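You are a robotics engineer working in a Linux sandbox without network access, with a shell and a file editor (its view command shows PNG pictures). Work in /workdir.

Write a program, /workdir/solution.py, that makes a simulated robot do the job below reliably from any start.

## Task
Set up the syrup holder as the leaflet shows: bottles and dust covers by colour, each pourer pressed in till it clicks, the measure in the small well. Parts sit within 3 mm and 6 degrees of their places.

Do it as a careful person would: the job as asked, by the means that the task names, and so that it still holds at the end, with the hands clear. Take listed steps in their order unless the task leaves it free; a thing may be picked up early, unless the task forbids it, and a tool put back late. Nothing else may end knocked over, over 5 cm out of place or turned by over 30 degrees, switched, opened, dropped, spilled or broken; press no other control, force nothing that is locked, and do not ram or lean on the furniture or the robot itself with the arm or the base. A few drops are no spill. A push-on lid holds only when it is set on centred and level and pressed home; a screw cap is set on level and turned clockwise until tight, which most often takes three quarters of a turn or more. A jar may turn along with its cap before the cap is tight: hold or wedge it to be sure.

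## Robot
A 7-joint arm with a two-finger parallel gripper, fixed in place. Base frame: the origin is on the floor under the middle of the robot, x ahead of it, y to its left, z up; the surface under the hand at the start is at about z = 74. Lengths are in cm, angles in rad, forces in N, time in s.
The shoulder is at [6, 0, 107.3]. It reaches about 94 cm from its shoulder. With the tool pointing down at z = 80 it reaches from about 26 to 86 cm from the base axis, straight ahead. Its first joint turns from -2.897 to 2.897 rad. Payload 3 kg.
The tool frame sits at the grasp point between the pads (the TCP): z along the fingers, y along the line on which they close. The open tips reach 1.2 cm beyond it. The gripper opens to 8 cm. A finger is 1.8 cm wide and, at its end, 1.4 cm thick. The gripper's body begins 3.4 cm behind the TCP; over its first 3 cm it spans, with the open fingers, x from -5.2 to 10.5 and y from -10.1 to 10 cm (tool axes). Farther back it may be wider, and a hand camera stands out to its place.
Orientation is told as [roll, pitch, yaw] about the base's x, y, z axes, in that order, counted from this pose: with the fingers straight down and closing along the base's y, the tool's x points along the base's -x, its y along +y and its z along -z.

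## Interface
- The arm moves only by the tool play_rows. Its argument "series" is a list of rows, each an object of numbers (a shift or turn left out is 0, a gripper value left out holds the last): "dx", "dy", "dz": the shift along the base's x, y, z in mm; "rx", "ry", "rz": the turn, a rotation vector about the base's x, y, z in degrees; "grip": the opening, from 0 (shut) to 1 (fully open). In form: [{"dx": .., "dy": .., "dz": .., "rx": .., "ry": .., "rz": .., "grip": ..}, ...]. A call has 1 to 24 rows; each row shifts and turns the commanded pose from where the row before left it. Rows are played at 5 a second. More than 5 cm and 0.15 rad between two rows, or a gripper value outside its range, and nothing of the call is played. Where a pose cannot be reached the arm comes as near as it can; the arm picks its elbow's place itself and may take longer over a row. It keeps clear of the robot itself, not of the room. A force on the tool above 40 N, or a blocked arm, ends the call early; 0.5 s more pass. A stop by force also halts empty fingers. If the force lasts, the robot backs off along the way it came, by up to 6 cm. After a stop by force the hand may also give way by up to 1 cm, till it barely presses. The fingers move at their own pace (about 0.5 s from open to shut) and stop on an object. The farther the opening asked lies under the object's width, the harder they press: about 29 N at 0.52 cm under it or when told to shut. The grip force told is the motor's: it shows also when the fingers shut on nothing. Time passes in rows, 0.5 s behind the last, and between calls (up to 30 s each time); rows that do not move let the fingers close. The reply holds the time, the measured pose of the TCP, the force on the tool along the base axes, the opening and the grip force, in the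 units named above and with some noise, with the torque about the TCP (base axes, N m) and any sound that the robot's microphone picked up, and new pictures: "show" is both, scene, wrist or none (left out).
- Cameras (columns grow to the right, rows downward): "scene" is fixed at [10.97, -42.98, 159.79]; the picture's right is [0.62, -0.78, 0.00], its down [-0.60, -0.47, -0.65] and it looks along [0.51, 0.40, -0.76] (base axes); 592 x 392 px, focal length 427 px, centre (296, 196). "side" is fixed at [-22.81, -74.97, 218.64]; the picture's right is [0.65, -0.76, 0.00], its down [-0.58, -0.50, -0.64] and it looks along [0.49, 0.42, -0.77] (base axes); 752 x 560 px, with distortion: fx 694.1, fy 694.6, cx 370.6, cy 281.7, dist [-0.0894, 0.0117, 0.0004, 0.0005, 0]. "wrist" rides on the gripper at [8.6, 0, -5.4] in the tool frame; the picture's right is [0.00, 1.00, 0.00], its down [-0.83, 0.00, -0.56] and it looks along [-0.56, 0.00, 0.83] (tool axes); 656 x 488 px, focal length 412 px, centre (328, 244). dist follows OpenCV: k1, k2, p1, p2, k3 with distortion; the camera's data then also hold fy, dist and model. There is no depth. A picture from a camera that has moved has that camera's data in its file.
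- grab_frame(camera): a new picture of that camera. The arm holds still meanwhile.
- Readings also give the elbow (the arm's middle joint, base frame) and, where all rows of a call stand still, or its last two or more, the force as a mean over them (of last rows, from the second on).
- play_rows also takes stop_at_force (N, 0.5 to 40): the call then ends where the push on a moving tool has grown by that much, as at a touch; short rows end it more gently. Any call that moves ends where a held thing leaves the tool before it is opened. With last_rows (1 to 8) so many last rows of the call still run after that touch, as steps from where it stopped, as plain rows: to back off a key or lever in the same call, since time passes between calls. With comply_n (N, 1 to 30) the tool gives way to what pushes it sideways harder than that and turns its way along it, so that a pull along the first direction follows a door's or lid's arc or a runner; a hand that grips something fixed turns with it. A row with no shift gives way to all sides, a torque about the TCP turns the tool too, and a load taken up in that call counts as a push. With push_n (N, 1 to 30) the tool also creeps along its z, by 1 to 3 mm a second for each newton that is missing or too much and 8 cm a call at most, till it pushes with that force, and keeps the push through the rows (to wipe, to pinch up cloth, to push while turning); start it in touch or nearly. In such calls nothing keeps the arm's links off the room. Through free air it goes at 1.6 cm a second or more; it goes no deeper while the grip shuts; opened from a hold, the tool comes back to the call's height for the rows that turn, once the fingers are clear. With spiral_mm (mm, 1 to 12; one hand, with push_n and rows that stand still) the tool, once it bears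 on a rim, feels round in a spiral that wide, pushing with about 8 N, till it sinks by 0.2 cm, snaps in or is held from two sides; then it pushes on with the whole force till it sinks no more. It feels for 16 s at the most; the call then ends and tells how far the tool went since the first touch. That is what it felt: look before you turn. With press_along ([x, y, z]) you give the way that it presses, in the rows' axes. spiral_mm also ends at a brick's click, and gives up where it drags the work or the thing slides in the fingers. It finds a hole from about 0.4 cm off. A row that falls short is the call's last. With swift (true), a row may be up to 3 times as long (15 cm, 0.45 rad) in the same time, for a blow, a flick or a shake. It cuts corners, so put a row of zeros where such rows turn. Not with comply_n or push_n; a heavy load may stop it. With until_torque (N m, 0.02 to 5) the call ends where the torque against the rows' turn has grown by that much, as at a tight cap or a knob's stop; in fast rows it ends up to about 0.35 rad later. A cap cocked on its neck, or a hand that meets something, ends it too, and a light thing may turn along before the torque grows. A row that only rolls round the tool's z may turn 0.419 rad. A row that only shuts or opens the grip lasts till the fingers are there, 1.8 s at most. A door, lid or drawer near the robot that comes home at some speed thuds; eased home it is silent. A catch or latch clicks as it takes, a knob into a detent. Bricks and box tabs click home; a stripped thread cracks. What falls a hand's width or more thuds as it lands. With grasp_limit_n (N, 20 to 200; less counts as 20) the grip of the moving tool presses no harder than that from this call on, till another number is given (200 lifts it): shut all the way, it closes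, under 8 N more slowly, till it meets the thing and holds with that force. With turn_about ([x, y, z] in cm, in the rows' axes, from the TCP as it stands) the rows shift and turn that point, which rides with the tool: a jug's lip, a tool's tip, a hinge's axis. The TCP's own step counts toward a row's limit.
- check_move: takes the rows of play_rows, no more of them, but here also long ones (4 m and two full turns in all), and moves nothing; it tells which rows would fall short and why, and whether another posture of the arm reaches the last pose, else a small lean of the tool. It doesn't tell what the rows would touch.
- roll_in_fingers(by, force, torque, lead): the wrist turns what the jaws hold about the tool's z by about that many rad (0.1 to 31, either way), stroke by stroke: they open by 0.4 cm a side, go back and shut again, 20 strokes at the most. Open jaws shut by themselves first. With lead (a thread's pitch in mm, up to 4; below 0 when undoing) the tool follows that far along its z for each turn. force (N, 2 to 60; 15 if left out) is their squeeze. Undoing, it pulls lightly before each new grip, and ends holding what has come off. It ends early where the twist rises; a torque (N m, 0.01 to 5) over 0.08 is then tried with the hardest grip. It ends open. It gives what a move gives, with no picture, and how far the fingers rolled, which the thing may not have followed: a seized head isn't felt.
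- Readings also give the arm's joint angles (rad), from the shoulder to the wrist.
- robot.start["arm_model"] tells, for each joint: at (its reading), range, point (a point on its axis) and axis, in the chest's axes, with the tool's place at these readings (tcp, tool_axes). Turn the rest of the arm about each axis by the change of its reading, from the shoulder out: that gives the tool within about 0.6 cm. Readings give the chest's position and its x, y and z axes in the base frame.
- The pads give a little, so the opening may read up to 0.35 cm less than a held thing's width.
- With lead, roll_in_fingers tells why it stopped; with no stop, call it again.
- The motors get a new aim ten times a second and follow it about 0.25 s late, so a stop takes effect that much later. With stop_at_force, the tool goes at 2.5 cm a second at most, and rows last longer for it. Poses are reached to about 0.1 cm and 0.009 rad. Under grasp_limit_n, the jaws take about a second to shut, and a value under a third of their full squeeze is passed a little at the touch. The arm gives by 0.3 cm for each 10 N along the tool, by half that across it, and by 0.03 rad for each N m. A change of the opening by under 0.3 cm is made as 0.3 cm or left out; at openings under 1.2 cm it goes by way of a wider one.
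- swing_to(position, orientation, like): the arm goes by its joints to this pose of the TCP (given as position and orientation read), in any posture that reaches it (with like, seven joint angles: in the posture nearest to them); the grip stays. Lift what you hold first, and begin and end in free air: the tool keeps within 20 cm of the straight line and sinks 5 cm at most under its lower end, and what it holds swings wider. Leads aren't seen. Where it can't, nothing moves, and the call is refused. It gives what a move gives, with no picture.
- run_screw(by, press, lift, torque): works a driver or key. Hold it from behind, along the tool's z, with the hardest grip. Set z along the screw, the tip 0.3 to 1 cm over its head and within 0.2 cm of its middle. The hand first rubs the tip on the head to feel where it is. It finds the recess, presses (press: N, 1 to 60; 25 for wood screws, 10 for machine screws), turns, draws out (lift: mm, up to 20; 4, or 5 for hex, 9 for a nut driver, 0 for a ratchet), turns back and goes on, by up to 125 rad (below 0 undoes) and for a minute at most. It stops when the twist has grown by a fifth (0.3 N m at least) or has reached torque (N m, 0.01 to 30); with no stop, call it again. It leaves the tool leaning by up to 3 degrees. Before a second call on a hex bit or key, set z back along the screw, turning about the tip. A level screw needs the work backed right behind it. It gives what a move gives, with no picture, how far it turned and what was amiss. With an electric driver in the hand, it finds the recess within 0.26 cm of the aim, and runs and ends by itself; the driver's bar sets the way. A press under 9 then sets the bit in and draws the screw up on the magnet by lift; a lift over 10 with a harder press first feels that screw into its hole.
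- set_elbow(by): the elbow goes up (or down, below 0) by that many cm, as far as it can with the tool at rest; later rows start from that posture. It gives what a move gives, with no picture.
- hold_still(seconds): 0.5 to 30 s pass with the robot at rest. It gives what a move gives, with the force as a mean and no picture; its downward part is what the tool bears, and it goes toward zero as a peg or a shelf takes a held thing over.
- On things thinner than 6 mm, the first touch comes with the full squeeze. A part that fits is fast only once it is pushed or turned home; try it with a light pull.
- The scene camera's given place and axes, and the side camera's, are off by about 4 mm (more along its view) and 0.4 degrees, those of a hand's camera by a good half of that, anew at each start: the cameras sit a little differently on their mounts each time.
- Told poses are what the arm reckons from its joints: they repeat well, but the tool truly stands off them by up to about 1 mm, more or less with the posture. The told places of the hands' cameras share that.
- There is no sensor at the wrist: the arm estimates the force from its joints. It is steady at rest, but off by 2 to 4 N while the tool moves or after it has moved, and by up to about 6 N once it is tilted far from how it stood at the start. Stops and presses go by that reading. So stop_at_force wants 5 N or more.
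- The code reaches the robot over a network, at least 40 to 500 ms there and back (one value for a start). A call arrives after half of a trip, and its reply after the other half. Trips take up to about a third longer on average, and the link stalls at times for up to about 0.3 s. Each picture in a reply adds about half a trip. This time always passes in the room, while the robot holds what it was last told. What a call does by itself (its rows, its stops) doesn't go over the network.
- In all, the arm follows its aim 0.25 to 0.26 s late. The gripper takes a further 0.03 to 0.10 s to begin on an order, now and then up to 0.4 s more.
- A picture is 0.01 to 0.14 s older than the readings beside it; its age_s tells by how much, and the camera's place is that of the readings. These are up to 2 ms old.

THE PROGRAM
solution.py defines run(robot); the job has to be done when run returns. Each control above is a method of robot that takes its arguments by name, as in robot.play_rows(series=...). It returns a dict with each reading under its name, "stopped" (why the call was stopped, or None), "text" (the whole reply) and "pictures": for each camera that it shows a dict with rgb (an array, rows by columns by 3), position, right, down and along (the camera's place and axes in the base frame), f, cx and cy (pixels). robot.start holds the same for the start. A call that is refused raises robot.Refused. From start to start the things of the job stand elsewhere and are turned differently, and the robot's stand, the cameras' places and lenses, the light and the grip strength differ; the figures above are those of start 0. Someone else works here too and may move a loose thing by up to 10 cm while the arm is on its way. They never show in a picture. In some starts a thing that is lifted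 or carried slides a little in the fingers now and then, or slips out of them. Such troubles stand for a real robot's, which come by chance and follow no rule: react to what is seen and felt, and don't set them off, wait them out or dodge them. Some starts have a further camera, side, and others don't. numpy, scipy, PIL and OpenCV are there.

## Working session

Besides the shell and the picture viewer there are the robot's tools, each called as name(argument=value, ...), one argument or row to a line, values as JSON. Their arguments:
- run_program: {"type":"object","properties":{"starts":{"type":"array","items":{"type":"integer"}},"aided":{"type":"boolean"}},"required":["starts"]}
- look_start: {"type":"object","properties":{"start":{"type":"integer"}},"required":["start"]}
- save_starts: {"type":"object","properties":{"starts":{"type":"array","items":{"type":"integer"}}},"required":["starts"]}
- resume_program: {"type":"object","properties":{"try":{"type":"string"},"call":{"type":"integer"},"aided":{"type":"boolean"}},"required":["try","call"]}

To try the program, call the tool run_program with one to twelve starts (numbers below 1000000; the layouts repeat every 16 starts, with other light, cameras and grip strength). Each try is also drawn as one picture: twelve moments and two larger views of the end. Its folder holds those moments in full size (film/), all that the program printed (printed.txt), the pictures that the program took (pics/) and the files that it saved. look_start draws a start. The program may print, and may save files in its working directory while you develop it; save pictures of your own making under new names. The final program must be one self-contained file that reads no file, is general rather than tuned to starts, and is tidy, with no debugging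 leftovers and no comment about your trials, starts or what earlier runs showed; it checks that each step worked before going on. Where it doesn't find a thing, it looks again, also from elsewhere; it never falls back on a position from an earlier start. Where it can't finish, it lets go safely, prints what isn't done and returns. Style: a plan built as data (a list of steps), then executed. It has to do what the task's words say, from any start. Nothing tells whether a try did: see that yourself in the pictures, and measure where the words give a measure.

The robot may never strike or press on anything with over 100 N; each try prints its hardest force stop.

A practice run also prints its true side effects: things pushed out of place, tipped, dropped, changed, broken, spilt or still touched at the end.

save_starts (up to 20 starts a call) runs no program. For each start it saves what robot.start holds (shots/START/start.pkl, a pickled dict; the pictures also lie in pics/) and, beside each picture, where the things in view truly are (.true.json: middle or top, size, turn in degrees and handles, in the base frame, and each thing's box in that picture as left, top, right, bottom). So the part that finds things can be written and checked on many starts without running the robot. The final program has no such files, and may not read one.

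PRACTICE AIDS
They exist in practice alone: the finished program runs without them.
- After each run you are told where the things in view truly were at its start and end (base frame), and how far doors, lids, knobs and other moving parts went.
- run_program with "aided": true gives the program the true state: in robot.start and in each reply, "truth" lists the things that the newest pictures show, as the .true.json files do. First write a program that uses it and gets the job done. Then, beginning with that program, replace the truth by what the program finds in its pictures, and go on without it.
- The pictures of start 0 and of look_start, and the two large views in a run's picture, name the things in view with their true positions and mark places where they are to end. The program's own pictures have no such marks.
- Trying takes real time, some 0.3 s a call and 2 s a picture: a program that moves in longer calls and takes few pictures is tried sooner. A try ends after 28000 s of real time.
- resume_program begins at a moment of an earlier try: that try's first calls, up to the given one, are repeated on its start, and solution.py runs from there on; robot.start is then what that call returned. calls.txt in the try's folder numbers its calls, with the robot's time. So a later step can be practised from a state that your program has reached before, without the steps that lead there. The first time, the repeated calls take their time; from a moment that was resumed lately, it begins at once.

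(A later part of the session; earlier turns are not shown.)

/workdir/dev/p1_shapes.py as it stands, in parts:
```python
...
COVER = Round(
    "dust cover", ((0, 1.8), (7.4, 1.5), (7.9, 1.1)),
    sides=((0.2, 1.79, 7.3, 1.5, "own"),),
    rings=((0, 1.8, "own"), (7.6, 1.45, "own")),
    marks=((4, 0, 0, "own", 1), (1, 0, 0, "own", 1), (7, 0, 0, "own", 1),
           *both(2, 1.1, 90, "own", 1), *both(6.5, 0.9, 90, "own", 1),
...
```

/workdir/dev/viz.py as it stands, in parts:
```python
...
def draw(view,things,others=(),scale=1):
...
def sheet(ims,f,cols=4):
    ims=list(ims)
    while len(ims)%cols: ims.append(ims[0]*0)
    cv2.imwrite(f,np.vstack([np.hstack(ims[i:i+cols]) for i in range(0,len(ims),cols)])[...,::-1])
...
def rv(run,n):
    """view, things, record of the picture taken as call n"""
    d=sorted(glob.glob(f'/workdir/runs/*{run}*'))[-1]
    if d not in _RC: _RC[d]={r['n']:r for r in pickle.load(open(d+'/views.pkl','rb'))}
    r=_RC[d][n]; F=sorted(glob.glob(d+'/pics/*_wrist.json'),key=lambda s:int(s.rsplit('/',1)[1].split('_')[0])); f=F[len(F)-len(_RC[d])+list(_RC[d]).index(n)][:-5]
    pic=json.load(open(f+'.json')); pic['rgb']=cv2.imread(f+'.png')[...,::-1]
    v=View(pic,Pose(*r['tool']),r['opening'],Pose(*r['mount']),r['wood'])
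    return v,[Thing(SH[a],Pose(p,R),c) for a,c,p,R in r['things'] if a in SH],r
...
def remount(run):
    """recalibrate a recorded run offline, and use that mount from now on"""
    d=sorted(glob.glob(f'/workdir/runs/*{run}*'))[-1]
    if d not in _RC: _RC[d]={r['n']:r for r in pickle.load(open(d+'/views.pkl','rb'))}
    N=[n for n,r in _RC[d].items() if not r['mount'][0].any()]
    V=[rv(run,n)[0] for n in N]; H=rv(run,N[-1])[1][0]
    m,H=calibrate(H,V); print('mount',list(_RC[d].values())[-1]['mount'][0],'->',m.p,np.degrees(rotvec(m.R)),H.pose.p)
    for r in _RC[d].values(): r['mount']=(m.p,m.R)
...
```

```bash
cd /workdir/dev; cat p5_scene.py p6_hand.py
```

```text
# ------------------------------------------------------------------- scene

KIT = ([(BOTTLE, colour) for colour in COLOURS] + [(COVER, colour) for colour in COLOURS]
       + [(MEASURE, "copper")] + [(POURER, "")] * 4)
TABLE_GUESS = 74.0
SURE, LIKELY, FAINT = 0.44, 0.35, 0.15

# Rounds of looks for the holder: (distance from the base, bearings).
SWEEPS = ((55, (48, 16, -16, -48)), (48, (-80, -32, 0, 32, 80)))
# Rounds of looks for the parts: (x, y in the holder's axes, yaw, lean, distance).
SURVEYS = (
    ((28, 0, -20, 0, 46), (28, -2, -70, 0, 44), (0, -4, -80, 0, 40), (0, 0, 0, 0, 27), (0, -4, 90, 0, 40),
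     (-28, 0, 20, 0, 46), (-28, -2, 70, 0, 44), (-20, -14, 170, -25, 40), (0, -4, 170, -25, 32),
     (20, -14, 150, -25, 40)),
    ((35, -15, -75, -15, 38), (30, 12, -30, -10, 36), (12, 6, -60, -20, 34), (12, -22, -40, -30, 36),
     (-12, -22, 40, -30, 36), (-12, 6, 60, -20, 34), (-30, 12, 30, -10, 36), (-35, -15, 75, -15, 38)))
# The neighbours' places on either side and the wall behind, in the holder's axes.
BOUNDS = ((Bar("neighbour", (40, 120, 32)), (-75, 0, 0)), (Bar("neighbour", (40, 120, 32)), (75, 0, 0)),
          (Bar("wall", (200, 10, 80)), (0, 42, 0)))


class Scene:
    """What stands where, kept up by looking with the hand's camera."""

    def __init__(self, arm):
        self.arm = arm
        self.wood, self.mount = TABLE_RGB, Pose(np.zeros(3))
        self.eye = arm.pose.inverse() @ self.view_of(arm.robot.start["pictures"]["wrist"]).told
        self.table = TABLE_GUESS
        self.holder = self.block = self.bare = None
        self.fixtures, self.parts, self.wells = [], [], {}

    @property
    def things(self):
        return self.fixtures + [self.block] * bool(self.block) + self.parts

    @property
    def planner(self):
        return Planner(self.arm.chain, self.table)

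    @property
    def aloft(self):
        """A planner that keeps the hand over anything that may have been put on the table unseen."""
        return Planner(self.arm.chain, self.table + BOTTLE.height + 1)

    def others(self, *these):
        return [thing for thing in self.things if thing not in these]

    def missing(self):
        wanted = list(KIT)
        for part in self.parts:
            wanted.remove((part.shape, part.colour))
        return wanted

    def forget(self, thing):
        self.parts = [part for part in self.parts if part is not thing]
        if thing is self.block:
            self.block = None

    def view_of(self, picture):
        return View(picture, self.arm.pose, self.arm.opening, self.mount, self.wood)

    def view(self):
        return self.view_of(self.arm.picture())

    def fly(self, pose):
        """Takes the empty hand to the pose, over all that may stand on the table."""
        self.arm.travel(self.aloft.route(self.arm.pose, pose, self.arm.opening, self.things, 3))
        if self.arm.opening < 7:
            self.arm.open_to(8)

    def look(self, point, yaw, lean, distance):
        """A view of the point from that side (as a list, empty if the arm can't get there)."""
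        frames = [(tool_axes(yaw + aside, lean), distance + more) for aside in (0, 20, -20) for more in range(0, 19, 3)]
        poses = [Pose(point - axes @ self.eye.at(far * UP), axes) for axes, far in frames]
        free = self.aloft.room(poses, 8, self.things)[0] > 3
        if not free.any():
            return []
        self.fly(poses[free.argmax()])
        return [self.view()]

    def look_round(self, point, sides=(-35, 35), distance=34):
        """Views of the point from several sides, beginning where the hand is."""
        outward = bearing(point - self.arm.chain.points[0])
        yaws = sorted((outward + side for side in sides), key=lambda yaw: abs(yaw - self.arm.chain.yaw(self.arm.pose)))
        return [view for yaw in yaws for view in self.look(point, yaw, -10, distance)]

    def survey(self, looks):
        behind = bearing(self.holder.pose.R[:, 1])
        return [view for x, y, yaw, lean, distance in looks
                for view in self.look(self.holder.pose.at((x, y, 3)), behind + yaw, lean, distance)]

    def ground(self, spacing=0.5):
        """Points all over the working area of the table."""
        grid = level_grid(np.zeros(3), 52, spacing).reshape(-1, 3)
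        return self.holder.pose.at(grid[(grid[:, 1] > -38) & (grid[:, 1] < 30)])

    def explore(self):
        """Finds the holder, gauges the camera on it, and finds all the rest."""
        arm = self.arm
        arm.travel([arm.pose.shifted((self.table + 42 - arm.pose.p[2]) * UP)])
        for distance, bearings in SWEEPS:
            shots = []
            for yaw in sorted(bearings, key=lambda yaw: -yaw * arm.pose.p[1]):
                arm.swing(Pose(distance * heading(yaw) + (self.table + 44) * UP, tool_axes(yaw, -12)))
                shots.append((arm.picture(), arm.pose, arm.opening))
            self.wood = table_colour([shot[0] for shot in shots])
            views = [View(*shot, self.mount, self.wood) for shot in shots]
            self.holder = find_holder(views, self.table)
            if self.holder.match > LIKELY:
                break
        else:
            raise Setback("the holder was not found")
        bounds = [Thing(bar, self.holder.pose @ Pose(np.array(at, float))) for bar, at in BOUNDS]
        self.fixtures = [self.holder, find_leaflet(views, self.holder), *bounds]
        views += self.survey(SURVEYS[0])
        self.mount, self.holder = calibrate(self.holder, views)
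        self.table = self.holder.pose.p[2]
        self.fixtures = [self.holder, find_leaflet(views, self.holder), *bounds]
        self.wells = well_colours(self.holder, views)
        self.bare = bare_spots(self.ground(3.0), views)
        self.find_missing(views, self.ground())
        self.search(rounds=SURVEYS[1:])

    def find_missing(self, views, ground):
        """Looks for what is missing over the ground in these views, and closer where in doubt."""
        if not self.block:
            block = find_block(views, ground.mean(0), self.things)
            self.block = block if block.match > SURE else None
        for sure in (True, False):
            for shape, colour in dict.fromkeys(self.missing()):
                guesses = self.standing_guesses(shape, colour, views, ground)
                if shape is POURER or not guesses or guesses[0].match < SURE:
                    guesses += find_parts(shape, colour, views, ground, True, self.things, 14 if shape is POURER else 4)
                for rank, guess in enumerate(sorted(guesses, key=lambda thing: -thing.match)):
                    if (shape, colour) in self.missing() and self.has_room(guess):
                        if not sure and guess.match > FAINT and rank < 4:
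                            guess = appraise(guess, self.look_round(guess.middle, (-50, 0, 50), 26), self.things)
                        if guess.match > (SURE if sure else LIKELY) and self.has_room(guess):
                            self.parts.append(guess)

    def standing_guesses(self, shape, colour, views, ground):
        """Where such a part may stand upright, on the table or in a seat; the best match first."""
        found = find_parts(shape, colour, views, ground, False, self.things) if shape is not POURER else []
        for seat in self.niches(shape):
            guess = Thing(shape, seat.pose, colour)
            seen = self.verdict(guess, views)
            if seen and seat.takes(seen, 1):
                found.append(seen if shape is POURER else with_marks(seen, views))
        return sorted(found, key=lambda thing: -thing.match)

    def well(self, x):
        return Seat(self.holder, Pose(np.array([x, 0, WELL_FLOOR])), HOLDER.height - WELL_FLOOR)

    def block_holes(self):
        return [Seat(self.block, Pose(np.array([x, 0, 0.5])), 2.1) for x, _ in BLOCK.holes if self.block]

    def niches(self, shape):
        """The seats in which a part of this shape may have come to stand."""
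        bottles = [part for part in self.parts if part.shape is BOTTLE and self.is_seated(part)]
        if shape is POURER:
            return self.block_holes() + [Seat(bottle, Pose((POURER_SEAT + 0.5) * UP)) for bottle in bottles]
        wells = [self.well(x) for x, radius in HOLDER.holes if radius > shape.radius(0)]
        return wells + [Seat(bottle, Pose(COVER_SEAT * UP)) for bottle in bottles if shape is COVER]

    def has_room(self, part):
        """Whether no known part lies where this one would."""
        spine = part.pose.at(np.outer((0.2, 0.4, 0.6), part.shape.height * UP))
        rivals = [other for other in self.parts if other.shape is part.shape or not self.is_seated(other)]
        return all(other.distance(spine).min() > 0.2 for other in rivals)

    def verdict(self, thing, views):
        """The thing as the views show it (its match is 0 if it has moved), or None if they can't tell."""
        showing = [view for view in views if in_sight(thing, view, self.things)]
        if not showing:
            return None
        seen = refine(thing, nearest_views(showing, thing.middle, 3) or showing, self.others(thing), 0.4)
        return seen if gap(seen.middle, thing.middle) < 1.2 else replace(seen, match=0)

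    def confirm(self, things, views):
        """Checks the things against the views, and closer where in doubt; forgets and returns those gone."""
        gone = []
        for thing in things:
            seen = self.verdict(thing, views)
            if seen and seen.match < LIKELY:
                seen = self.verdict(thing, self.look_round(thing.middle, (-60, 0, 60), 28))
                if not seen or seen.match < LIKELY:
                    gone.append(thing)
                    self.forget(thing)
                elif not self.is_seated(thing):
                    thing.pose = seen.pose
        return gone

    def is_seated(self, thing):
        return self.holder.distance(thing.pose.p * (1, 1, 0) + (self.table + 1) * UP) < 0

    def loose(self):
        return [thing for thing in self.others(*self.fixtures) if not self.is_seated(thing)]

    def search(self, near=(), rounds=SURVEYS):
        """Looks for what is missing: round the given points first, then all over the table."""
        for point in near:
            if self.missing() or not self.block:
                point = np.r_[point[:2], self.table + 3]
                views = self.look_round(point, (-75, -25, 25, 75), 38)
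                self.confirm(self.loose(), views)
                ground = self.ground()
                self.find_missing(views, ground[np.linalg.norm(ground - point, axis=1) < 20])
        for looks in rounds:
            if self.missing() or not self.block:
                views = self.survey(looks)
                self.confirm(self.loose(), views)
                self.find_missing(views, self.ground())
# ---------------------------------------------------------------- handling

class Hand:
    """Carries out one transfer, checking each stage by sight and touch."""

    def __init__(self, scene, transfer):
        self.scene, self.arm, self.planner = scene, scene.arm, scene.planner
        self.part, self.grasp, self.seat = transfer.part, transfer.grasp, transfer.seat
        self.others = scene.others(self.part)
        self.hold = None

    def carry_out(self):
        """Returns whether the part is home; whatever happens, the hand ends empty."""
        origin = Seat(self.scene.holder, self.scene.holder.pose.inverse() @ self.part.pose,
                      2.1 * (self.part.shape is POURER and self.part.tilt < 10))
        try:
            self.pick()
            return self.put(self.seat)
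        except Setback:
            if self.hold and self.arm.opening > 0.3:
                self.put_back(origin)
            raise

    def pick(self):
        arm, part, grasp = self.arm, self.part, self.grasp
        arm.open_to(grasp.opening)
        arm.travel(self.planner.route(arm.pose, backed(grasp.tool, STAND_OFF), grasp.opening, self.scene.things, 4))
        seen = refine(part, [self.scene.view()], self.others, 0.5)
        if seen.match < LIKELY or gap(seen.middle, part.middle) > 1:
            raise Setback(f"the {part.name} is not where it was")
        tool = grasp.tool.turned(align(part.pose.axis, seen.pose.axis), part.middle).shifted(seen.middle - part.middle)
        part.pose = seen.pose
        arm.follow([backed(tool, STAND_OFF - 2), backed(tool, 1)], 0.5, stop_at_force=9) or arm.follow(
            [tool], 0.25, stop_at_force=9)
        if np.linalg.norm(arm.pose.p - tool.p) < 0.35:
            arm.open_to(0)
            if abs(arm.opening + 0.08 - grasp.grip.width) < 0.3:
                self.hold = part.pose.inverse() @ tool
                return
        arm.open_to(grasp.opening)
        arm.follow([backed(arm.pose, STAND_OFF)], 1.0)
        raise Setback(f"the fingers did not close on the {part.name}")

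    def move(self, corners, stride, **options):
        """Moves with the part; returns whether a touch ended the move."""
        stopped = self.arm.follow(corners, stride, **options)
        self.part.pose = self.arm.pose @ self.hold.inverse()
        if self.arm.opening < 0.3 or "left the tool" in (stopped or ""):
            self.hold = None
            raise Setback(f"the {self.part.name} slipped out")
        if stopped and not options:
            raise Setback(stopped)
        return bool(stopped)

    def inspect(self):
        """Sees how the part sits in the fingers; returns the view."""
        view = self.scene.view()
        seen = fit_held(self.part, view, self.others)
        if seen.match > FAINT:
            self.part.pose = seen.pose
            self.hold = seen.pose.inverse() @ view.tool
        return view

    def put(self, seat):
        if not seat.takes(self.part, 1):
            self.move([self.arm.pose.shifted(1.5 * UP)], 0.75)
            self.inspect()
        for attempt in range(5):
            if not seat.takes(self.part, 1):
                seat, goal = self.line_up(seat)
                self.lower(seat, goal, feel=attempt > 1)
            if seat.takes(self.part, 1):
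                self.arm.sounds = ""
                touched = self.press(seat)
                self.inspect()
                if touched and seat.takes(self.part, 1 if seat.clicks else 0.5):
                    home = "snap" in self.arm.sounds or seat.takes(self.part, 0.2) or not seat.clicks
                    self.release(seat, home)
                    return home
            if not seat.takes(self.part, 1):
                self.move([self.arm.pose.shifted(1.0 * UP)], 0.5)
        raise Setback(f"the {self.part.name} would not go in")

    def line_up(self, seat):
        """Brings the part just over the seat; returns the seat as seen from there and the part's goal."""
        arm, part, degrees = self.arm, self.part, None
        for looks in range(5):
            if degrees is None or angle(part.pose.axis, seat.pose.axis) > 8:
                degrees, merit = self.planner.placing(self.hold, arm.opening, seat, self.others, arm.pose)
                if merit <= 0:
                    raise Setback(f"the {part.name} can't be set in as it is held")
            goal = rolled(seat.pose, degrees)
            over = goal.shifted((seat.depth + HOVER) * UP)
            off = max(np.linalg.norm(over.at(point) - part.pose.at(point)) for point in (0 * UP, self.hold.p, 5 * X))
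            if off > 3:
                load = part.placed(self.hold.inverse())
                self.move(self.planner.route(arm.pose, over @ self.hold, arm.opening, self.others, 2.5, load), 2.5)
            else:
                self.move([over @ self.hold], 0.7)
            if looks and off < 0.5:
                break
            view = self.inspect()
            if seat.depth:
                host = fit(seat.host, [view], (0.05, 0.05, 0.02, 0, 0, 0.1), [*self.others, part], 0.25)
                if host.match > LIKELY and gap(host.middle, seat.host.middle) < 0.4:
                    seat = replace(seat, host=host)
        return seat, goal

    def lower(self, seat, goal, feel):
        """Lowers the part almost home; with feel, it circles on a rim that it meets."""
        tool = goal @ self.hold
        way = [tool.shifted(0.7 * UP)]
        if seat.sway.any():
            way[:0] = [tool.shifted(seat.sway + (seat.depth + 1) * UP), tool.shifted(seat.sway + 3.4 * UP),
                       tool.shifted(2.6 * UP)]
        if self.move(way, 0.3, stop_at_force=6):
            self.inspect()
            if feel and not seat.takes(self.part, 1):
                self.arm.play([{}] * 4, push_n=8, spiral_mm=4, press_along=[0, 0, -1])
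                self.move([self.arm.pose], 0.3)
                self.inspect()

    def press(self, seat):
        """Pushes the part down until it bears, and on until it clicks if it should; returns whether it bears."""
        for force in (15, 20, 26, 32) if seat.clicks else (7,):
            way_down = self.part.pose.p[2] - seat.pose.p[2] + 0.4 + 0.03 * force
            touched = self.move([self.arm.pose.shifted(-max(way_down, 0.6) * UP)], 0.12, stop_at_force=force)
            if "snap" in self.arm.sounds:
                return True
        return touched

    def release(self, seat, home=True):
        arm, part = self.arm, self.part
        arm.open_to(arm.opening + 0.9)
        self.hold = None
        arm.follow([backed(arm.pose, STAND_OFF)], 1.0)
        if seat.pose.axis[2] > 0.9:
            foot = seat.pose.p if home else np.r_[seat.pose.p[:2], part.pose.p[2]]
            part.pose = Pose(foot, align(part.pose.axis, UP) @ part.pose.R)
        else:
            part.pose = seat.pose
        seen = refine(part, [self.scene.view()], self.others, 0.4)
        if seen.match < LIKELY:
            raise Setback(f"the {part.name} did not stay as it was put")
        part.pose = Pose(part.pose.p, seen.pose.R) if seat.depth else seen.pose

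    def put_back(self, origin):
        """Sets the part down where it came from or, failing that, on what is under it."""
        try:
            self.put(origin)
        except Setback:
            if self.hold:
                self.arm.follow([self.arm.pose.shifted(-30 * UP)], 0.4, stop_at_force=7)
                self.arm.open_to(self.arm.opening + 0.9)
                self.arm.follow([backed(self.arm.pose, STAND_OFF)], 1.0)
```

```bash
cd /workdir/dev; cat p7_job.py x_log.py; cat l.sh viz.py s7.py
```

```text
# --------------------------------------------------------------------- job

@dataclass(frozen=True)
class Step:
    """One part to be seated; the colour is that of the well, or the measure's own."""
    shape: Round
    colour: str

    def __str__(self):
        return f"pourer in the {self.colour} bottle" if self.shape is POURER else f"{self.colour} {self.shape.name}"


# The leaflet's order; steps of one kind may come in any order among themselves.
PLAN = [*(Step(BOTTLE, colour) for colour in COLOURS),
        *(Step(POURER, colour) for colour in COLOURS),
        *(Step(COVER, colour) for colour in COLOURS),
        Step(MEASURE, "copper")]
MOST_MOVES, MOST_SETBACKS = 70, 6


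class Job:
    """Works through the plan, choosing each move from what the scene holds."""

    def __init__(self, robot):
        self.scene = Scene(Arm(robot))
        self.clicked = set()
        self.setbacks = dict.fromkeys(PLAN, 0)
        self.early_moves = 7

    def seat(self, step):
        """Where the step's part goes, supposing that all under it is in place."""
        scene = self.scene
        if step.shape is MEASURE:
            return scene.well(HOLDER.holes[-1][0])
        well = scene.well(scene.wells[step.colour])
        if step.shape is BOTTLE:
            return well
        bottle = self.occupant(Step(BOTTLE, step.colour)) or Thing(BOTTLE, well.pose, step.colour)
        if step.shape is POURER:
            return Seat(bottle, Pose(POURER_SEAT * UP), 2.1, clicks=True)
        pourer = self.occupant(Step(POURER, step.colour))
        return Seat(bottle, Pose(COVER_SEAT * UP), 6.5, sway=0.35 * (pourer.pose.R[:, 0] if pourer else X))

    def candidates(self, step):
        return [part for part in self.scene.parts if part.shape is step.shape and part.colour in (step.colour, "")]

    def occupant(self, step):
        return next((part for part in self.candidates(step) if self.seat(step).takes(part, 1)), None)

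    def is_done(self, step):
        return bool(self.occupant(step)) and (step.shape is not POURER or step in self.clicked)

    def free_parts(self, step):
        """The parts that could serve for the step."""
        if self.occupant(step):
            return [self.occupant(step)]
        taken = [self.occupant(other) for other in PLAN if other.shape is step.shape]
        return [part for part in self.candidates(step) if part not in taken]

    def next_steps(self):
        """The open steps of the earliest kind that can be tried."""
        steps = [step for step in PLAN if not self.is_done(step) and self.setbacks[step] < MOST_SETBACKS
                 and self.free_parts(step)
                 and all(self.is_done(under) for under in PLAN[:PLAN.index(step)] if under.colour == step.colour)]
        return [step for step in steps if step.shape is steps[0].shape]

    def once_bottles_are_in(self):
        """The things as they will stand when the pourers' turn comes."""
        return [thing.placed(self.seat(Step(BOTTLE, thing.colour)).pose) if thing.shape is BOTTLE else thing
                for thing in self.scene.things]

    def rests(self, part):
        """Free places to set the part down, the roomy and near ones first."""
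        scene, others = self.scene, self.scene.others(part)
        if part.shape is POURER and part.tilt < 10:
            holes = [hole for hole in scene.block_holes() if not any(hole.takes(p, 1) for p in scene.parts)]
            yield from ([hole] for hole in sorted(holes, key=lambda hole: -gap(hole.pose.p, part.middle)))
            return
        spots, front = scene.bare, scene.holder.pose.at((0, -18, 0))
        score = np.min([np.minimum(other.distance(spots + UP), 12) for other in others], 0)
        score -= 0.1 * np.linalg.norm(spots - part.middle, axis=1) + 0.1 * np.linalg.norm(spots - front, axis=1)
        for _ in range(8):
            spot = spots[score.argmax()]
            score[np.linalg.norm(spots - spot, axis=1) < 8] = -np.inf
            poses = [Pose(spot)] * (part.shape is not POURER)
            if part.tilt > 25:
                moved = part.pose.shifted((spot - part.middle) * (1, 1, 0))
                poses += [moved.turned(turn(UP, degrees), spot) for degrees in range(0, 360, 45)]
            yield [Seat(scene.holder, scene.holder.pose.inverse() @ pose) for pose in poses]

    def set_aside(self, part, seat=None, later=()):
        """A transfer to a free place; with a seat, to one from where that is easy among the later things."""
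        planner, others = self.scene.planner, self.scene.others(part)
        later = [thing for thing in later if thing is not part]
        best = Transfer(part, None, None, -AMPLE)
        for rests in self.rests(part):
            if seat:
                merits = [planner.transfer(part.placed(rest.pose), [seat], later).merit for rest in rests]
                rests = [rests[i] for i in np.argsort(merits)[::-1] if merits[i] > max(GOOD, max(merits) - 0.2)]
            option = planner.transfer(part, rests, others)
            best = max(best, option, key=lambda transfer: transfer.merit)
            if best.merit > 0.8:
                break
        return best

    def unblock(self, part):
        """A transfer that takes away a part which keeps the fingers from this one."""
        scene, planner = self.scene, self.scene.planner
        near = sorted((other for other in scene.parts if other is not part and not scene.is_seated(other)),
                      key=lambda other: gap(other.middle, part.middle))
        wanted = max(planner.ease(part, scene.things), 0) + 0.2
        for count in range(1, min(len(near), 6) + 1):
            if planner.ease(part, scene.others(*near[:count])) > wanted:
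                return self.set_aside(near[count - 1])
        return Transfer(part, None, None, -AMPLE)

    def make_ready(self, part, seat, later):
        """A transfer that makes the part easier to take to the seat: of itself, or of what is in its way."""
        ease = self.scene.planner.ease(part, self.scene.things)
        option = self.set_aside(part, seat, later) if ease > 0 else Transfer(part, None, None, -AMPLE)
        return option if option.merit > 0.8 else max(option, self.unblock(part), key=lambda t: t.merit)

    def early_move(self):
        """A transfer that frees a pourer which the seated bottles would wall in, if there is one."""
        scene, later = self.scene, self.once_bottles_are_in()
        fixed = [thing for thing in later if thing not in scene.parts]
        for part in scene.parts:
            if part.shape is POURER and part.tilt > 25 and gap(part.middle, scene.holder.middle) < 30:
                ease = scene.planner.ease(part, [*fixed, part])
                if ease < GOOD and ease < scene.planner.ease(part, [*scene.others(*scene.parts), part]) - 0.1:
                    option = self.make_ready(part, self.seat(Step(POURER, COLOURS[1])), later)
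                    if option.merit > 0:
                        return option
        return None

    def choose(self, steps):
        """The next transfer, and the step that it serves."""
        scene, options = self.scene, []
        if steps[0].shape is BOTTLE and self.early_moves:
            option = self.early_move()
            self.early_moves = self.early_moves - 1 if option else 0
            if option:
                return option, steps[0]
        steps = sorted(steps, key=self.setbacks.get)
        for step in steps[:1] if steps[0].shape is POURER else steps:
            for part in self.free_parts(step):
                options.append((scene.planner.transfer(part, [self.seat(step)], scene.others(part)), step))
                if options[-1][0].merit > GOOD:
                    return options[-1]
        for option, step in sorted(options, key=lambda pair: -scene.planner.ease(pair[0].part, scene.things)):
            if not self.occupant(step):
                options.append((self.make_ready(option.part, self.seat(step), scene.things), step))
                if options[-1][0].merit > max(option.merit, 0.8):
                    return options[-1]
        return max(options, key=lambda pair: pair[0].merit)

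    def advance(self, steps):
        """Makes one move, unless a look beforehand shows that something has been moved."""
        scene = self.scene
        transfer, step = self.choose(steps)
        part = transfer.part
        try:
            if transfer.merit <= 0:
                raise Setback(f"the {part.name} can't be reached")
            views = scene.look_round(part.middle)
            if gone := scene.confirm(dict.fromkeys([part, *scene.loose()]), views):
                return scene.search([thing.middle for thing in gone])
            seen = scene.verdict(part, views)
            if seen and seen.match > LIKELY:
                part.pose = seen.pose
            fresh = scene.planner.transfer(part, [transfer.seat], scene.others(part))
            if fresh.merit <= 0:
                raise Setback(f"the {part.name} can't be reached")
            if Hand(scene, fresh).carry_out() and transfer.seat.clicks:
                self.clicked.add(step)
            elif transfer.seat.clicks:
                self.setbacks[step] += 1
        except Setback as setback:
            print(f"{step}: {setback}; looking again")
            self.setbacks[step] += 1
            scene.forget(part)
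            scene.search([part.middle])

    def holds_good(self):
        """Looks at the holder once more; returns whether all is as thought."""
        scene = self.scene
        views = scene.look_round(scene.holder.pose.at(12 * UP), (-40, 0, 40), 45)
        missing = len(scene.missing())
        gone = scene.confirm([part for part in scene.parts if part.shape is not POURER], views)
        scene.search([part.middle for part in gone])
        return not gone and len(scene.missing()) == missing

    def work(self):
        self.scene.explore()
        for _ in range(MOST_MOVES):
            if steps := self.next_steps():
                self.advance(steps)
            elif self.holds_good():
                return


def run(robot):
    job = Job(robot)
    try:
        job.work()
    except Setback as setback:
        print(f"Stopped: {setback}")
    undone = [str(step) for step in PLAN if not job.scene.wells or not job.is_done(step)]
    print("Not done: " + ", ".join(undone) if undone else "The syrup holder is set up.")


# ======== development logging
import pickle, time, traceback
np.set_printoptions(precision=2,suppress=True,linewidth=200)
_S={'n':0,'truth':[],'robot':None,'t0':time.time(),'views':[]}
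def LOG(*a):
    with open('log.txt','a') as f: print(f"[{_S['n']}]",*a,file=f)
class _Spy:
    def __init__(s,r): s._r=r; s.start=r.start; s.Refused=r.Refused
    def __getattr__(s,k):
        f=getattr(s._r,k)
        def g(**kw):
            r=f(**kw); _S['n']+=1
            if 'truth' in r and k=='grab_frame': _S['truth']=r['truth']
            if k=='set_elbow': LOG('elbow',kw,np.array(r['joint angles']))
            if r.get('stopped') or r.get('heard'): LOG('   ~',k,{a:b for a,b in kw.items() if a!='series'},r.get('position'),r.get('wrist_force'),'w',r.get('gripper_width'),'heard',r.get('heard'),str(r.get('stopped'))[:48])
            return r
        return g
def _tr(t):
    key={'bottle':t.colour+' syrup','dust cover':t.colour+' dust','measure':'thimble','pourer':'steel pourer'}.get(t.shape.name,'?')
    c=t.pose.at(3.8*UP) if t.shape.name=='pourer' else t.middle
    L=[x for x in _S['truth'] if key in x['name']]
    if not L: return ''
    x=min(L,key=lambda x:np.linalg.norm(np.array(x['centre'])-c))
    return f"err {c-x['centre']} tilt {x['tilt']}"
def _d(t): return f"{t.name} {t.pose.p} tilt {t.tilt:.1f} m {t.match:.2f} {_tr(t)}"
def _wrap(owner,name,after=None,before=None):
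    f=getattr(owner,name) if not isinstance(owner,dict) else owner[name]
    def g(*a,**k):
        if before: before(*a,**k)
        r=f(*a,**k)
        if after: after(r,*a,**k)
        return r
    if isinstance(owner,dict): owner[name]=g
    else: setattr(owner,name,g)
def _pack(t): return (t.shape.name,t.colour,t.pose.p,t.pose.R)
def _view(v,sc):
    _S['views'].append(dict(n=_S['n'],tool=(v.tool.p,v.tool.R),opening=sc.arm.opening,mount=(sc.mount.p,sc.mount.R),wood=sc.wood,things=[_pack(t) for t in sc.things],truth=_S['truth'],joints=sc.arm.reading['joint angles']))
_wrap(Scene,'view',_view)
_wrap(Scene,'explore',lambda r,s:[LOG('holder',s.holder.pose.p,round(s.holder.match,2),s.mount.p,np.degrees(rotvec(s.mount.R)),'missing',s.missing() and [(a.name,b) for a,b in s.missing()],'t',round(time.time()-_S['t0'])),LOG(' '.join(f'{t.name}:{t.match:.2f}' for t in s.things))])
_wrap(Scene,'search',lambda r,s,*a,**k:LOG('searched; missing',[(a.name,b) for a,b in s.missing()],bool(s.block),[ _d(t) for t in s.parts[-1:]]))
_wrap(Scene,'confirm',lambda r,s,*a:r and LOG('GONE',[_d(t) for t in r]))
_wrap(Scene,'look_round',None,lambda s,p,sides=None,*a:sides and LOG('look_round',p,sides))
_wrap(Job,'choose',lambda r,j,st:LOG('== choose',r[1],'|',_d(r[0].part),'merit',round(r[0].merit,2),'seat',r[0].seat and (r[0].seat.pose.p,r[0].seat.depth),'t',round(time.time()-_S['t0']),'clock',j.scene.arm.reading['clock']))
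_wrap(Hand,'pick',lambda r,h:LOG('picked',_d(h.part),'w',h.arm.opening,'q',np.array(h.arm.reading['joint angles'])),lambda h:LOG('grip',GRIPS[h.part.shape].index(h.grasp.grip),'merit',round(h.grasp.merit,2),'open',h.grasp.opening))
_wrap(globals(),'fit_held',lambda r,p,v,o:LOG('  held',_d(r),'shift',v.tool.R.T@(r.pose.p-p.pose.p),'turn',round(angle(r.pose.axis,p.pose.axis),1)))
_wrap(Hand,'line_up',lambda r,h,s:LOG('  lined up; host shift',r[0].pose.p-s.pose.p,round(r[0].host.match,2)))
_wrap(Hand,'press',lambda r,h,s:LOG('  pressed',r,'off',h.part.pose.p-s.pose.p))
_wrap(Hand,'release',lambda r,h,s,*a:LOG('released',_d(h.part)),lambda h,s,*a:LOG('  seated off',h.part.pose.p-s.pose.p,round(h.part.tilt,1)))
_print=print
def print(*a,**k):
    if not k: LOG('PRINT',*a)
    _print(*a,**k)
_run=run
def run(robot):
    try: _run(_Spy(robot))
    except Exception: LOG(traceback.format_exc()); _print(traceback.format_exc()[-600:])
    LOG('end t',round(time.time()-_S['t0']))
    pickle.dump(_S['views'],open('views.pkl','wb'))
#!/bin/bash
# l.sh run-prefix from to : compact log
d=$(ls -d /workdir/runs/*$1*/ | tail -1)
awk -F'[][]' -v a=${2:-0} -v b=${3:-9999} '$2+0>=a && $2+0<=b' $d/log.txt | sed 's/stopped in row//; s/: the force on the tool changed.*//; s/play_rows //; s/stop_at_force/F/; s/heard None//; s/array//; s/  */ /g' | cut -c1-${4:-170}
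import pickle,glob,json,time
def draw(view,things,others=(),scale=1):
    im=cv2.resize((np.clip(view.rgb,0,1)*255).astype('u1'),None,fx=scale,fy=scale,interpolation=cv2.INTER_CUBIC)
    for t in things:
        P,m,o,c=edges(view,t,2,others)
        if not len(P): continue
        for (u,v),oo,cc in zip(view.project(P)[0]*scale,o,c):
            q=cc*np.exp(-(oo/1.5)**2)
            cv2.circle(im,(int(u),int(v)),1 if scale>1 else 0,(0,255,0) if q>0.4 else (0,80,255),-1)
    return im
def crop(view,things,others=(),size=330,span=None):
    t=things[0]; uv,d=view.project(t.middle); span=span or (t.shape.height+4)
    half=int(view.focal*span/2/d); s=size/(2*half)
    im=draw(view,things,others,scale=s); im=np.pad(im,((size,size),(size,size),(0,0)))
    u,v=(np.clip(uv,0,[656,488])*s).astype(int)+size
    return im[v-size//2:v+size//2,u-size//2:u+size//2]
def sheet(ims,f,cols=4):
    ims=list(ims)
    while len(ims)%cols: ims.append(ims[0]*0)
    cv2.imwrite(f,np.vstack([np.hstack(ims[i:i+cols]) for i in range(0,len(ims),cols)])[...,::-1])
def toolpose(r): return Pose(np.array(r['position'],float),Rotation.from_euler('xyz',r['orientation']).as_matrix()@FINGERS_DOWN)
def load(run,mount=None):
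    D=[pickle.load(open(f,'rb')) for f in sorted(glob.glob(f'{run}/snap*.pkl'))]
    D=[d for d in D if 'wrist' in d['pictures']]
    wood=table_colour([d['pictures']['wrist'] for d in D[:4]])
    V=[View(d['pictures']['wrist'],toolpose(d['last']),d['last']['gripper_width'],mount or Pose(np.zeros(3)),wood) for d in D]
    T={}
    for d in D:
        for t in d.get('truth',[]): T[(t['name'],tuple(np.round(t['centre'])))]=t
    return V,list(T.values())
np.set_printoptions(precision=2,suppress=True,linewidth=200)
def loadcal(k):
    run,mp,mR,hp,hR=pickle.load(open('/workdir/dev/cal.pkl','rb'))[k]
    V,T=load(run,Pose(mp,mR)); return V,T,Thing(HOLDER,Pose(hp,hR))
SH={s.name:s for s in (BOTTLE,COVER,MEASURE,POURER,HOLDER,BLOCK,LEAFLET)}
_RC={}
def rv(run,n):
    """view, things, record of the picture taken as call n"""
    d=sorted(glob.glob(f'/workdir/runs/*{run}*'))[-1]
    if d not in _RC: _RC[d]={r['n']:r for r in pickle.load(open(d+'/views.pkl','rb'))}
    r=_RC[d][n]; F=sorted(glob.glob(d+'/pics/*_wrist.json'),key=lambda s:int(s.rsplit('/',1)[1].split('_')[0])); f=F[len(F)-len(_RC[d])+list(_RC[d]).index(n)][:-5]
    pic=json.load(open(f+'.json')); pic['rgb']=cv2.imread(f+'.png')[...,::-1]
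    v=View(pic,Pose(*r['tool']),r['opening'],Pose(*r['mount']),r['wood'])
    return v,[Thing(SH[a],Pose(p,R),c) for a,c,p,R in r['things'] if a in SH],r
def held_of(v,T): return min([t for t in T if isinstance(t.shape,Round)],key=lambda t:abs(t.distance(v.tool.p)+0.5)+0.01*np.linalg.norm(t.middle-v.tool.p))
_M={}
def remount(run):
    """recalibrate a recorded run offline, and use that mount from now on"""
    d=sorted(glob.glob(f'/workdir/runs/*{run}*'))[-1]
    if d not in _RC: _RC[d]={r['n']:r for r in pickle.load(open(d+'/views.pkl','rb'))}
    N=[n for n,r in _RC[d].items() if not r['mount'][0].any()]
    V=[rv(run,n)[0] for n in N]; H=rv(run,N[-1])[1][0]
    m,H=calibrate(H,V); print('mount',list(_RC[d].values())[-1]['mount'][0],'->',m.p,np.degrees(rotvec(m.R)),H.pose.p)
    for r in _RC[d].values(): r['mount']=(m.p,m.R)
def truth_of(t,r):
    key={'bottle':t.colour+' syrup','dust cover':t.colour+' dust','measure':'thimble','pourer':'steel pourer'}[t.shape.name]
    c=t.pose.at(3.8*UP) if t.shape.name=='pourer' else t.middle
    x=min([x for x in r['truth'] if key in x['name']],key=lambda x:np.linalg.norm(np.array(x['centre'])-c))
    return c-x['centre'],x['tilt']
import sys,re
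for f in ('p1_shapes.py','p2_vision.py','viz.py'): exec(open('/workdir/dev/'+f).read())
for run in sys.argv[2:]:
    remount(run)
    for line in open(glob.glob(f'/workdir/runs/*{run}*')[0]+'/log.txt'):
        m=re.match(r'\[(\d+)\]\s+held ([a-z ]+) \[',line)
        if m and sys.argv[1] in m[2]:
            v,T,r=rv(run,int(m[1])); t=min([x for x in T if x.name==m[2]],key=lambda x:np.linalg.norm(x.middle-v.tool.p))
            f=fit_held(t,v,[o for o in T if o is not t]); e,tl=truth_of(f,r)
            print(m[1],'z',round(t.pose.p[2]),'m',round(f.match,2),'err cam',v.camera.R.T@e,'tilt',round(f.tilt,1),tl,'shift',v.tool.R.T@(f.pose.p-t.pose.p))
```

```bash
cd /workdir; ls runs | tail -8; dev/l.sh 013_start240 0 9999 190 | grep -n "cover" | head -70; cat dev/s1.py dev/s2.py
```

```text
012_start227
012_start228
012_start229
012_start230
012_start231
013_start240
013_start243
014_start243
3:[29] holder:0.80 leaflet:0.66 neighbour:0.00 neighbour:0.00 wall:0.00 pourer block:0.79 red bottle:0.67 yellow bottle:0.61 green bottle:0.57 purple bottle:0.65 red dust cover:0.56 yellow dus
167:[381] == choose red dust cover | red dust cover [ 55.8 -14.83 74.03] tilt 0.0 m 0.56 err [-0. 0.07 0.08] tilt 0 merit 1.99 seat (([66.31, 7.54, 89.82]), 6.5) t 1007 clock 856.5
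169:[392] picked red dust cover [ 55.88 -14.76 74.03] tilt 0.0 m 0.56 err [0.08 0.14 0.08] tilt 0 w 3.26 q [-0.4 0.45 0.1 2.31 -0.11 0.39 -0.39]
170:[394] held red dust cover [ 55.75 -14.78 75.72] tilt 4.1 m 0.39 err [-0.32 -0.04 0.26] tilt 0 shift [ 0.14 0.02 -0.23] turn 3.8
171:[397] held red dust cover [66.34 7.5 98.36] tilt 0.3 m 0.67 err [-0.28 -0. 0.31] tilt 4 shift [ 0.03 0.01 -0.08] turn 0.3
174:[400] held red dust cover [66.15 7.86 94.42] tilt 0.9 m 0.56 err [-0.41 -0.03 0.27] tilt 4 shift [-0.06 -0.02 0.06] turn 0.9
175:[403] held red dust cover [66.29 7.59 98.36] tilt 0.6 m 0.69 err [-0.35 -0.01 0.31] tilt 5 shift [ 0.01 -0.03 -0.05] turn 0.4
178:[406] held red dust cover [66.07 7.83 94.41] tilt 0.5 m 0.47 err [-0.41 -0. 0.26] tilt 6 shift [0. 0.06 0.08] turn 0.4
179:[409] held red dust cover [66.35 7.6 98.34] tilt 0.1 m 0.61 err [-0.36 -0. 0.29] tilt 5 shift [-0.02 0.01 -0.06] turn 0.0
182:[412] held red dust cover [66.13 7.83 94.4 ] tilt 0.6 m 0.48 err [-0.41 -0.06 0.25] tilt 5 shift [ 0. -0.04 0.03] turn 0.5
184:[415] held red dust cover [66.3 7.76 90.23] tilt 1.2 m 0.53 err [-0.37 0.01 0.28] tilt 5 shift [ 0. 0.04 -0.03] turn 0.3
187:[417] held red dust cover [66.36 7.72 90.19] tilt 1.3 m 0.56 err [-0.42 -0.04 0.24] tilt 5 shift [-0. 0.01 0.02] turn 0.1
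189:[420] released red dust cover [66.32 7.6 89.82] tilt 0.0 m 0.56 err [ 0.12 -0. -0.03] tilt 1
190:[420] == choose yellow dust cover | yellow dust cover [47.8 -9.38 74.03] tilt 0.0 m 0.67 err [-0.1 0.02 0.08] tilt 0 merit 1.99 seat (([66.36, 0.54, 89.83]), 6.5) t 1097 clock 928.5
192:[431] picked yellow dust cover [47.88 -9.36 74.03] tilt 0.0 m 0.67 err [-0.02 0.04 0.08] tilt 0 w 3.26 q [-0.38 0.29 0.13 2.61 -0.14 0.24 -0.29]
193:[433] held yellow dust cover [47.86 -9.33 75.53] tilt 0.5 m 0.50 err [ 0.02 0.06 -0.02] tilt 0 shift [ 0.04 -0.01 0.02] turn 0.4
194:[436] held yellow dust cover [66.33 0.49 98.53] tilt 4.5 m 0.64 err [-0.3 -0.21 0.26] tilt 1 shift [ 0.07 0.02 -0.28] turn 4.5
195:[438] held yellow dust cover [66.31 0.55 98.35] tilt 0.5 m 0.66 err [-0.32 -0.26 0.3 ] tilt 5 shift [ 0.01 -0. -0.06] turn 0.5
198:[441] held yellow dust cover [66.17 0.81 94.46] tilt 0.3 m 0.68 err [-0.35 -0.29 0.31] tilt 6 shift [ 0. -0.01 0.04] turn 0.2
199:[444] held yellow dust cover [66.2 0.52 98.43] tilt 0.3 m 0.54 err [-0.29 -0.3 0.38] tilt 6 shift [-0.01 0.02 -0.08] turn 0.1
202:[447] held yellow dust cover [66.11 0.83 94.52] tilt 0.1 m 0.57 err [-0.29 -0.36 0.37] tilt 6 shift [0.04 0.01 0.03] turn 0.4
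203:[450] held yellow dust cover [66.28 0.48 98.39] tilt 0.2 m 0.57 err [-0.33 -0.33 0.44] tilt 6 shift [ 0.01 0.01 -0.08] turn 0.3
206:[453] held yellow dust cover [66.18 0.81 94.51] tilt 0.9 m 0.62 err [-0.37 -0.43 0.36] tilt 7 shift [-0.02 -0.02 0.08] turn 0.8
208:[456] held yellow dust cover [66.33 0.85 90.25] tilt 0.8 m 0.73 err [-0.31 -0.29 0.3 ] tilt 7 shift [-0.04 0.02 0.09] turn 0.8
211:[458] held yellow dust cover [66.4 0.85 90.24] tilt 0.1 m 0.75 err [-0.29 -0.25 0.29] tilt 7 shift [0.02 0.02 0.01] turn 0.8
213:[461] released yellow dust cover [66.29 0.48 89.83] tilt 0.0 m 0.67 err [-0.01 -0.12 -0.02] tilt 1
214:[461] == choose green dust cover | green dust cover [ 45.46 -34.83 74.03] tilt 0.0 m 0.68 err [-0.04 0.07 0.08] tilt 0 merit 1.98 seat (([66.39, -6.44, 89.84]), 6.5) t 1184 clock 999.5
216:[472] picked green dust cover [ 45.51 -34.84 74.03] tilt 0.0 m 0.68 err [0.01 0.06 0.08] tilt 0 w 3.19 q [-0.74 0.45 0.02 2.29 -0. 0.4 -0.38]
217:[474] held green dust cover [ 45.5 -34.82 75.49] tilt 0.5 m 0.49 err [-0.03 0.06 0.04] tilt 0 shift [ 0.08 0.03 -0. ] turn 0.2
218:[477] held green dust cover [66.36 -6.35 98.62] tilt 4.2 m 0.59 err [-0.26 0.24 0.26] tilt 1 shift [ 0.06 -0.01 -0.21] turn 4.2
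219:[479] held green dust cover [66.36 -6.47 98.34] tilt 0.7 m 0.58 err [-0.26 0.27 0.18] tilt 5 shift [-0.03 -0.02 0.02] turn 0.6
223:[484] held green dust cover [66.33 -6.41 90.18] tilt 0.4 m 0.66 err [-0.3 0.31 0.23] tilt 5 shift [ 0.01 0.02 -0.01] turn 0.7
225:[487] released green dust cover [66.32 -6.42 89.84] tilt 0.0 m 0.68 err [ 0.02 0.08 -0.01] tilt 0
226:[487] == choose purple dust cover | purple dust cover [ 39.97 -11.81 74.03] tilt 0.0 m 0.67 err [-0.03 0.09 0.08] tilt 0 merit 1.71 seat (([ 66.34, -13.44, 89.83]), 6.5) t 1238 clock 1049.0
228:[498] picked purple dust cover [ 40.05 -11.81 74.03] tilt 0.0 m 0.67 err [0.05 0.09 0.08] tilt 0 w 3.26 q [-0.26 0.19 -0.06 2.82 0.08 0.13 -0.4 ]
229:[500] held purple dust cover [ 40.02 -11.78 75.69] tilt 4.3 m 0.51 err [-0.27 -0.01 0.13] tilt 0 shift [ 0.04 0.05 -0.23] turn 4.3
230:[503] held purple dust cover [ 66.34 -13.43 98.43] tilt 0.6 m 0.59 err [-0.3 0.2 0.18] tilt 4 shift [-0. -0.02 -0.01] turn 0.4
233:[506] held purple dust cover [ 66.25 -13.14 94.49] tilt 0.2 m 0.63 err [-0.26 0.17 0.24] tilt 5 shift [ 0.02 0.02 -0.07] turn 0.3
234:[509] held purple dust cover [ 66.39 -13.52 98.3 ] tilt 0.3 m 0.57 err [-0.33 0.18 0.25] tilt 5 shift [-0. 0.02 0.04] turn 0.4
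238:[514] held purple dust cover [ 66.39 -13.46 90.2 ] tilt 0.5 m 0.60 err [-0.32 0.27 0.25] tilt 5 shift [-0.01 -0.04 -0.01] turn 0.7
240:[517] released purple dust cover [ 66.37 -13.47 89.83] tilt 0.0 m 0.67 err [-0.13 0.13 -0.02] tilt 0
import sys
for f in ('p1_shapes.py','p2_vision.py','viz.py'): exec(open('/workdir/dev/'+f).read())
ims=[]
for n in sys.argv[2:]:
    v,T,r=rv(sys.argv[1],int(n)); im=draw(v,[t for t in T if gap(t.middle,v.tool.p)<14 and t.shape is not LEAFLET],T); cv2.putText(im,n,(5,20),0,0.7,(255,255,0),2); ims.append(im)
sheet(ims,'v/a.png',2 if len(ims)<5 else 3)
import sys
for f in ('p1_shapes.py','p2_vision.py','viz.py'): exec(open('/workdir/dev/'+f).read())
for n in (394,433,474,500):
    v,T,r=rv('013_start240',n); t=held_of(v,T)
    tr=[x for x in r['truth'] if x['name'].startswith(t.colour+' dust')][0]
    g=t.placed(Pose(np.array(tr['centre'])-3.95*UP,np.eye(3)))
    print(n,'truth in tool',v.tool.local(g.pose.p),'prior',v.tool.local(t.pose.p),tr['size'])
    g=t
    P,m,o,c=edges(v,g,8); L=g.pose.local(P); rad=unit(L*(1,1,0))@g.pose.R.T
    dr=o/np.sum(m*rad,1); side=(L[:,2]>0.1)&(L[:,2]<7.4)
    y=(rad@v.tool.R)[:,1]
    for s in (1,-1):
        k=side&(y*s>0)&(c>0.3); print('  ',' '.join(f'{h:.1f}:{d:+.2f}' for h,d in zip(L[k,2],dr[k])))
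    k=(L[:,2]<0.1)&(c>0.3); print('   rim px',(o*np.sign(np.sum(m*rad,1)))[k].round(1), 'px/cm z',np.abs(m[k,2]).max().round())
```

```bash
cd /workdir; cat > dev/s8.py <<'E'
import sys
for f in ('p1_shapes.py','p2_vision.py','viz.py'): exec(open('/workdir/dev/'+f).read())
remount('013_start240')
ims=[]
for n in map(int,sys.argv[1:]):
    v,T,r=rv('013_start240',n); t=min([x for x in T if x.shape is COVER],key=lambda x:np.linalg.norm(x.middle-v.tool.p))
    im=draw(v,[t],T,scale=2)[300:976,330:980]; ims.append(im)
sheet(ims,'v/a.png',2)
E
python3 dev/s8.py 394 436 477 500
```

```text
mount [-0.03 -0.13  0.11] -> [-0.06 -0.15  0.13] [-0.   -0.28 -0.08] [66.35 -4.96 74.  ]
```

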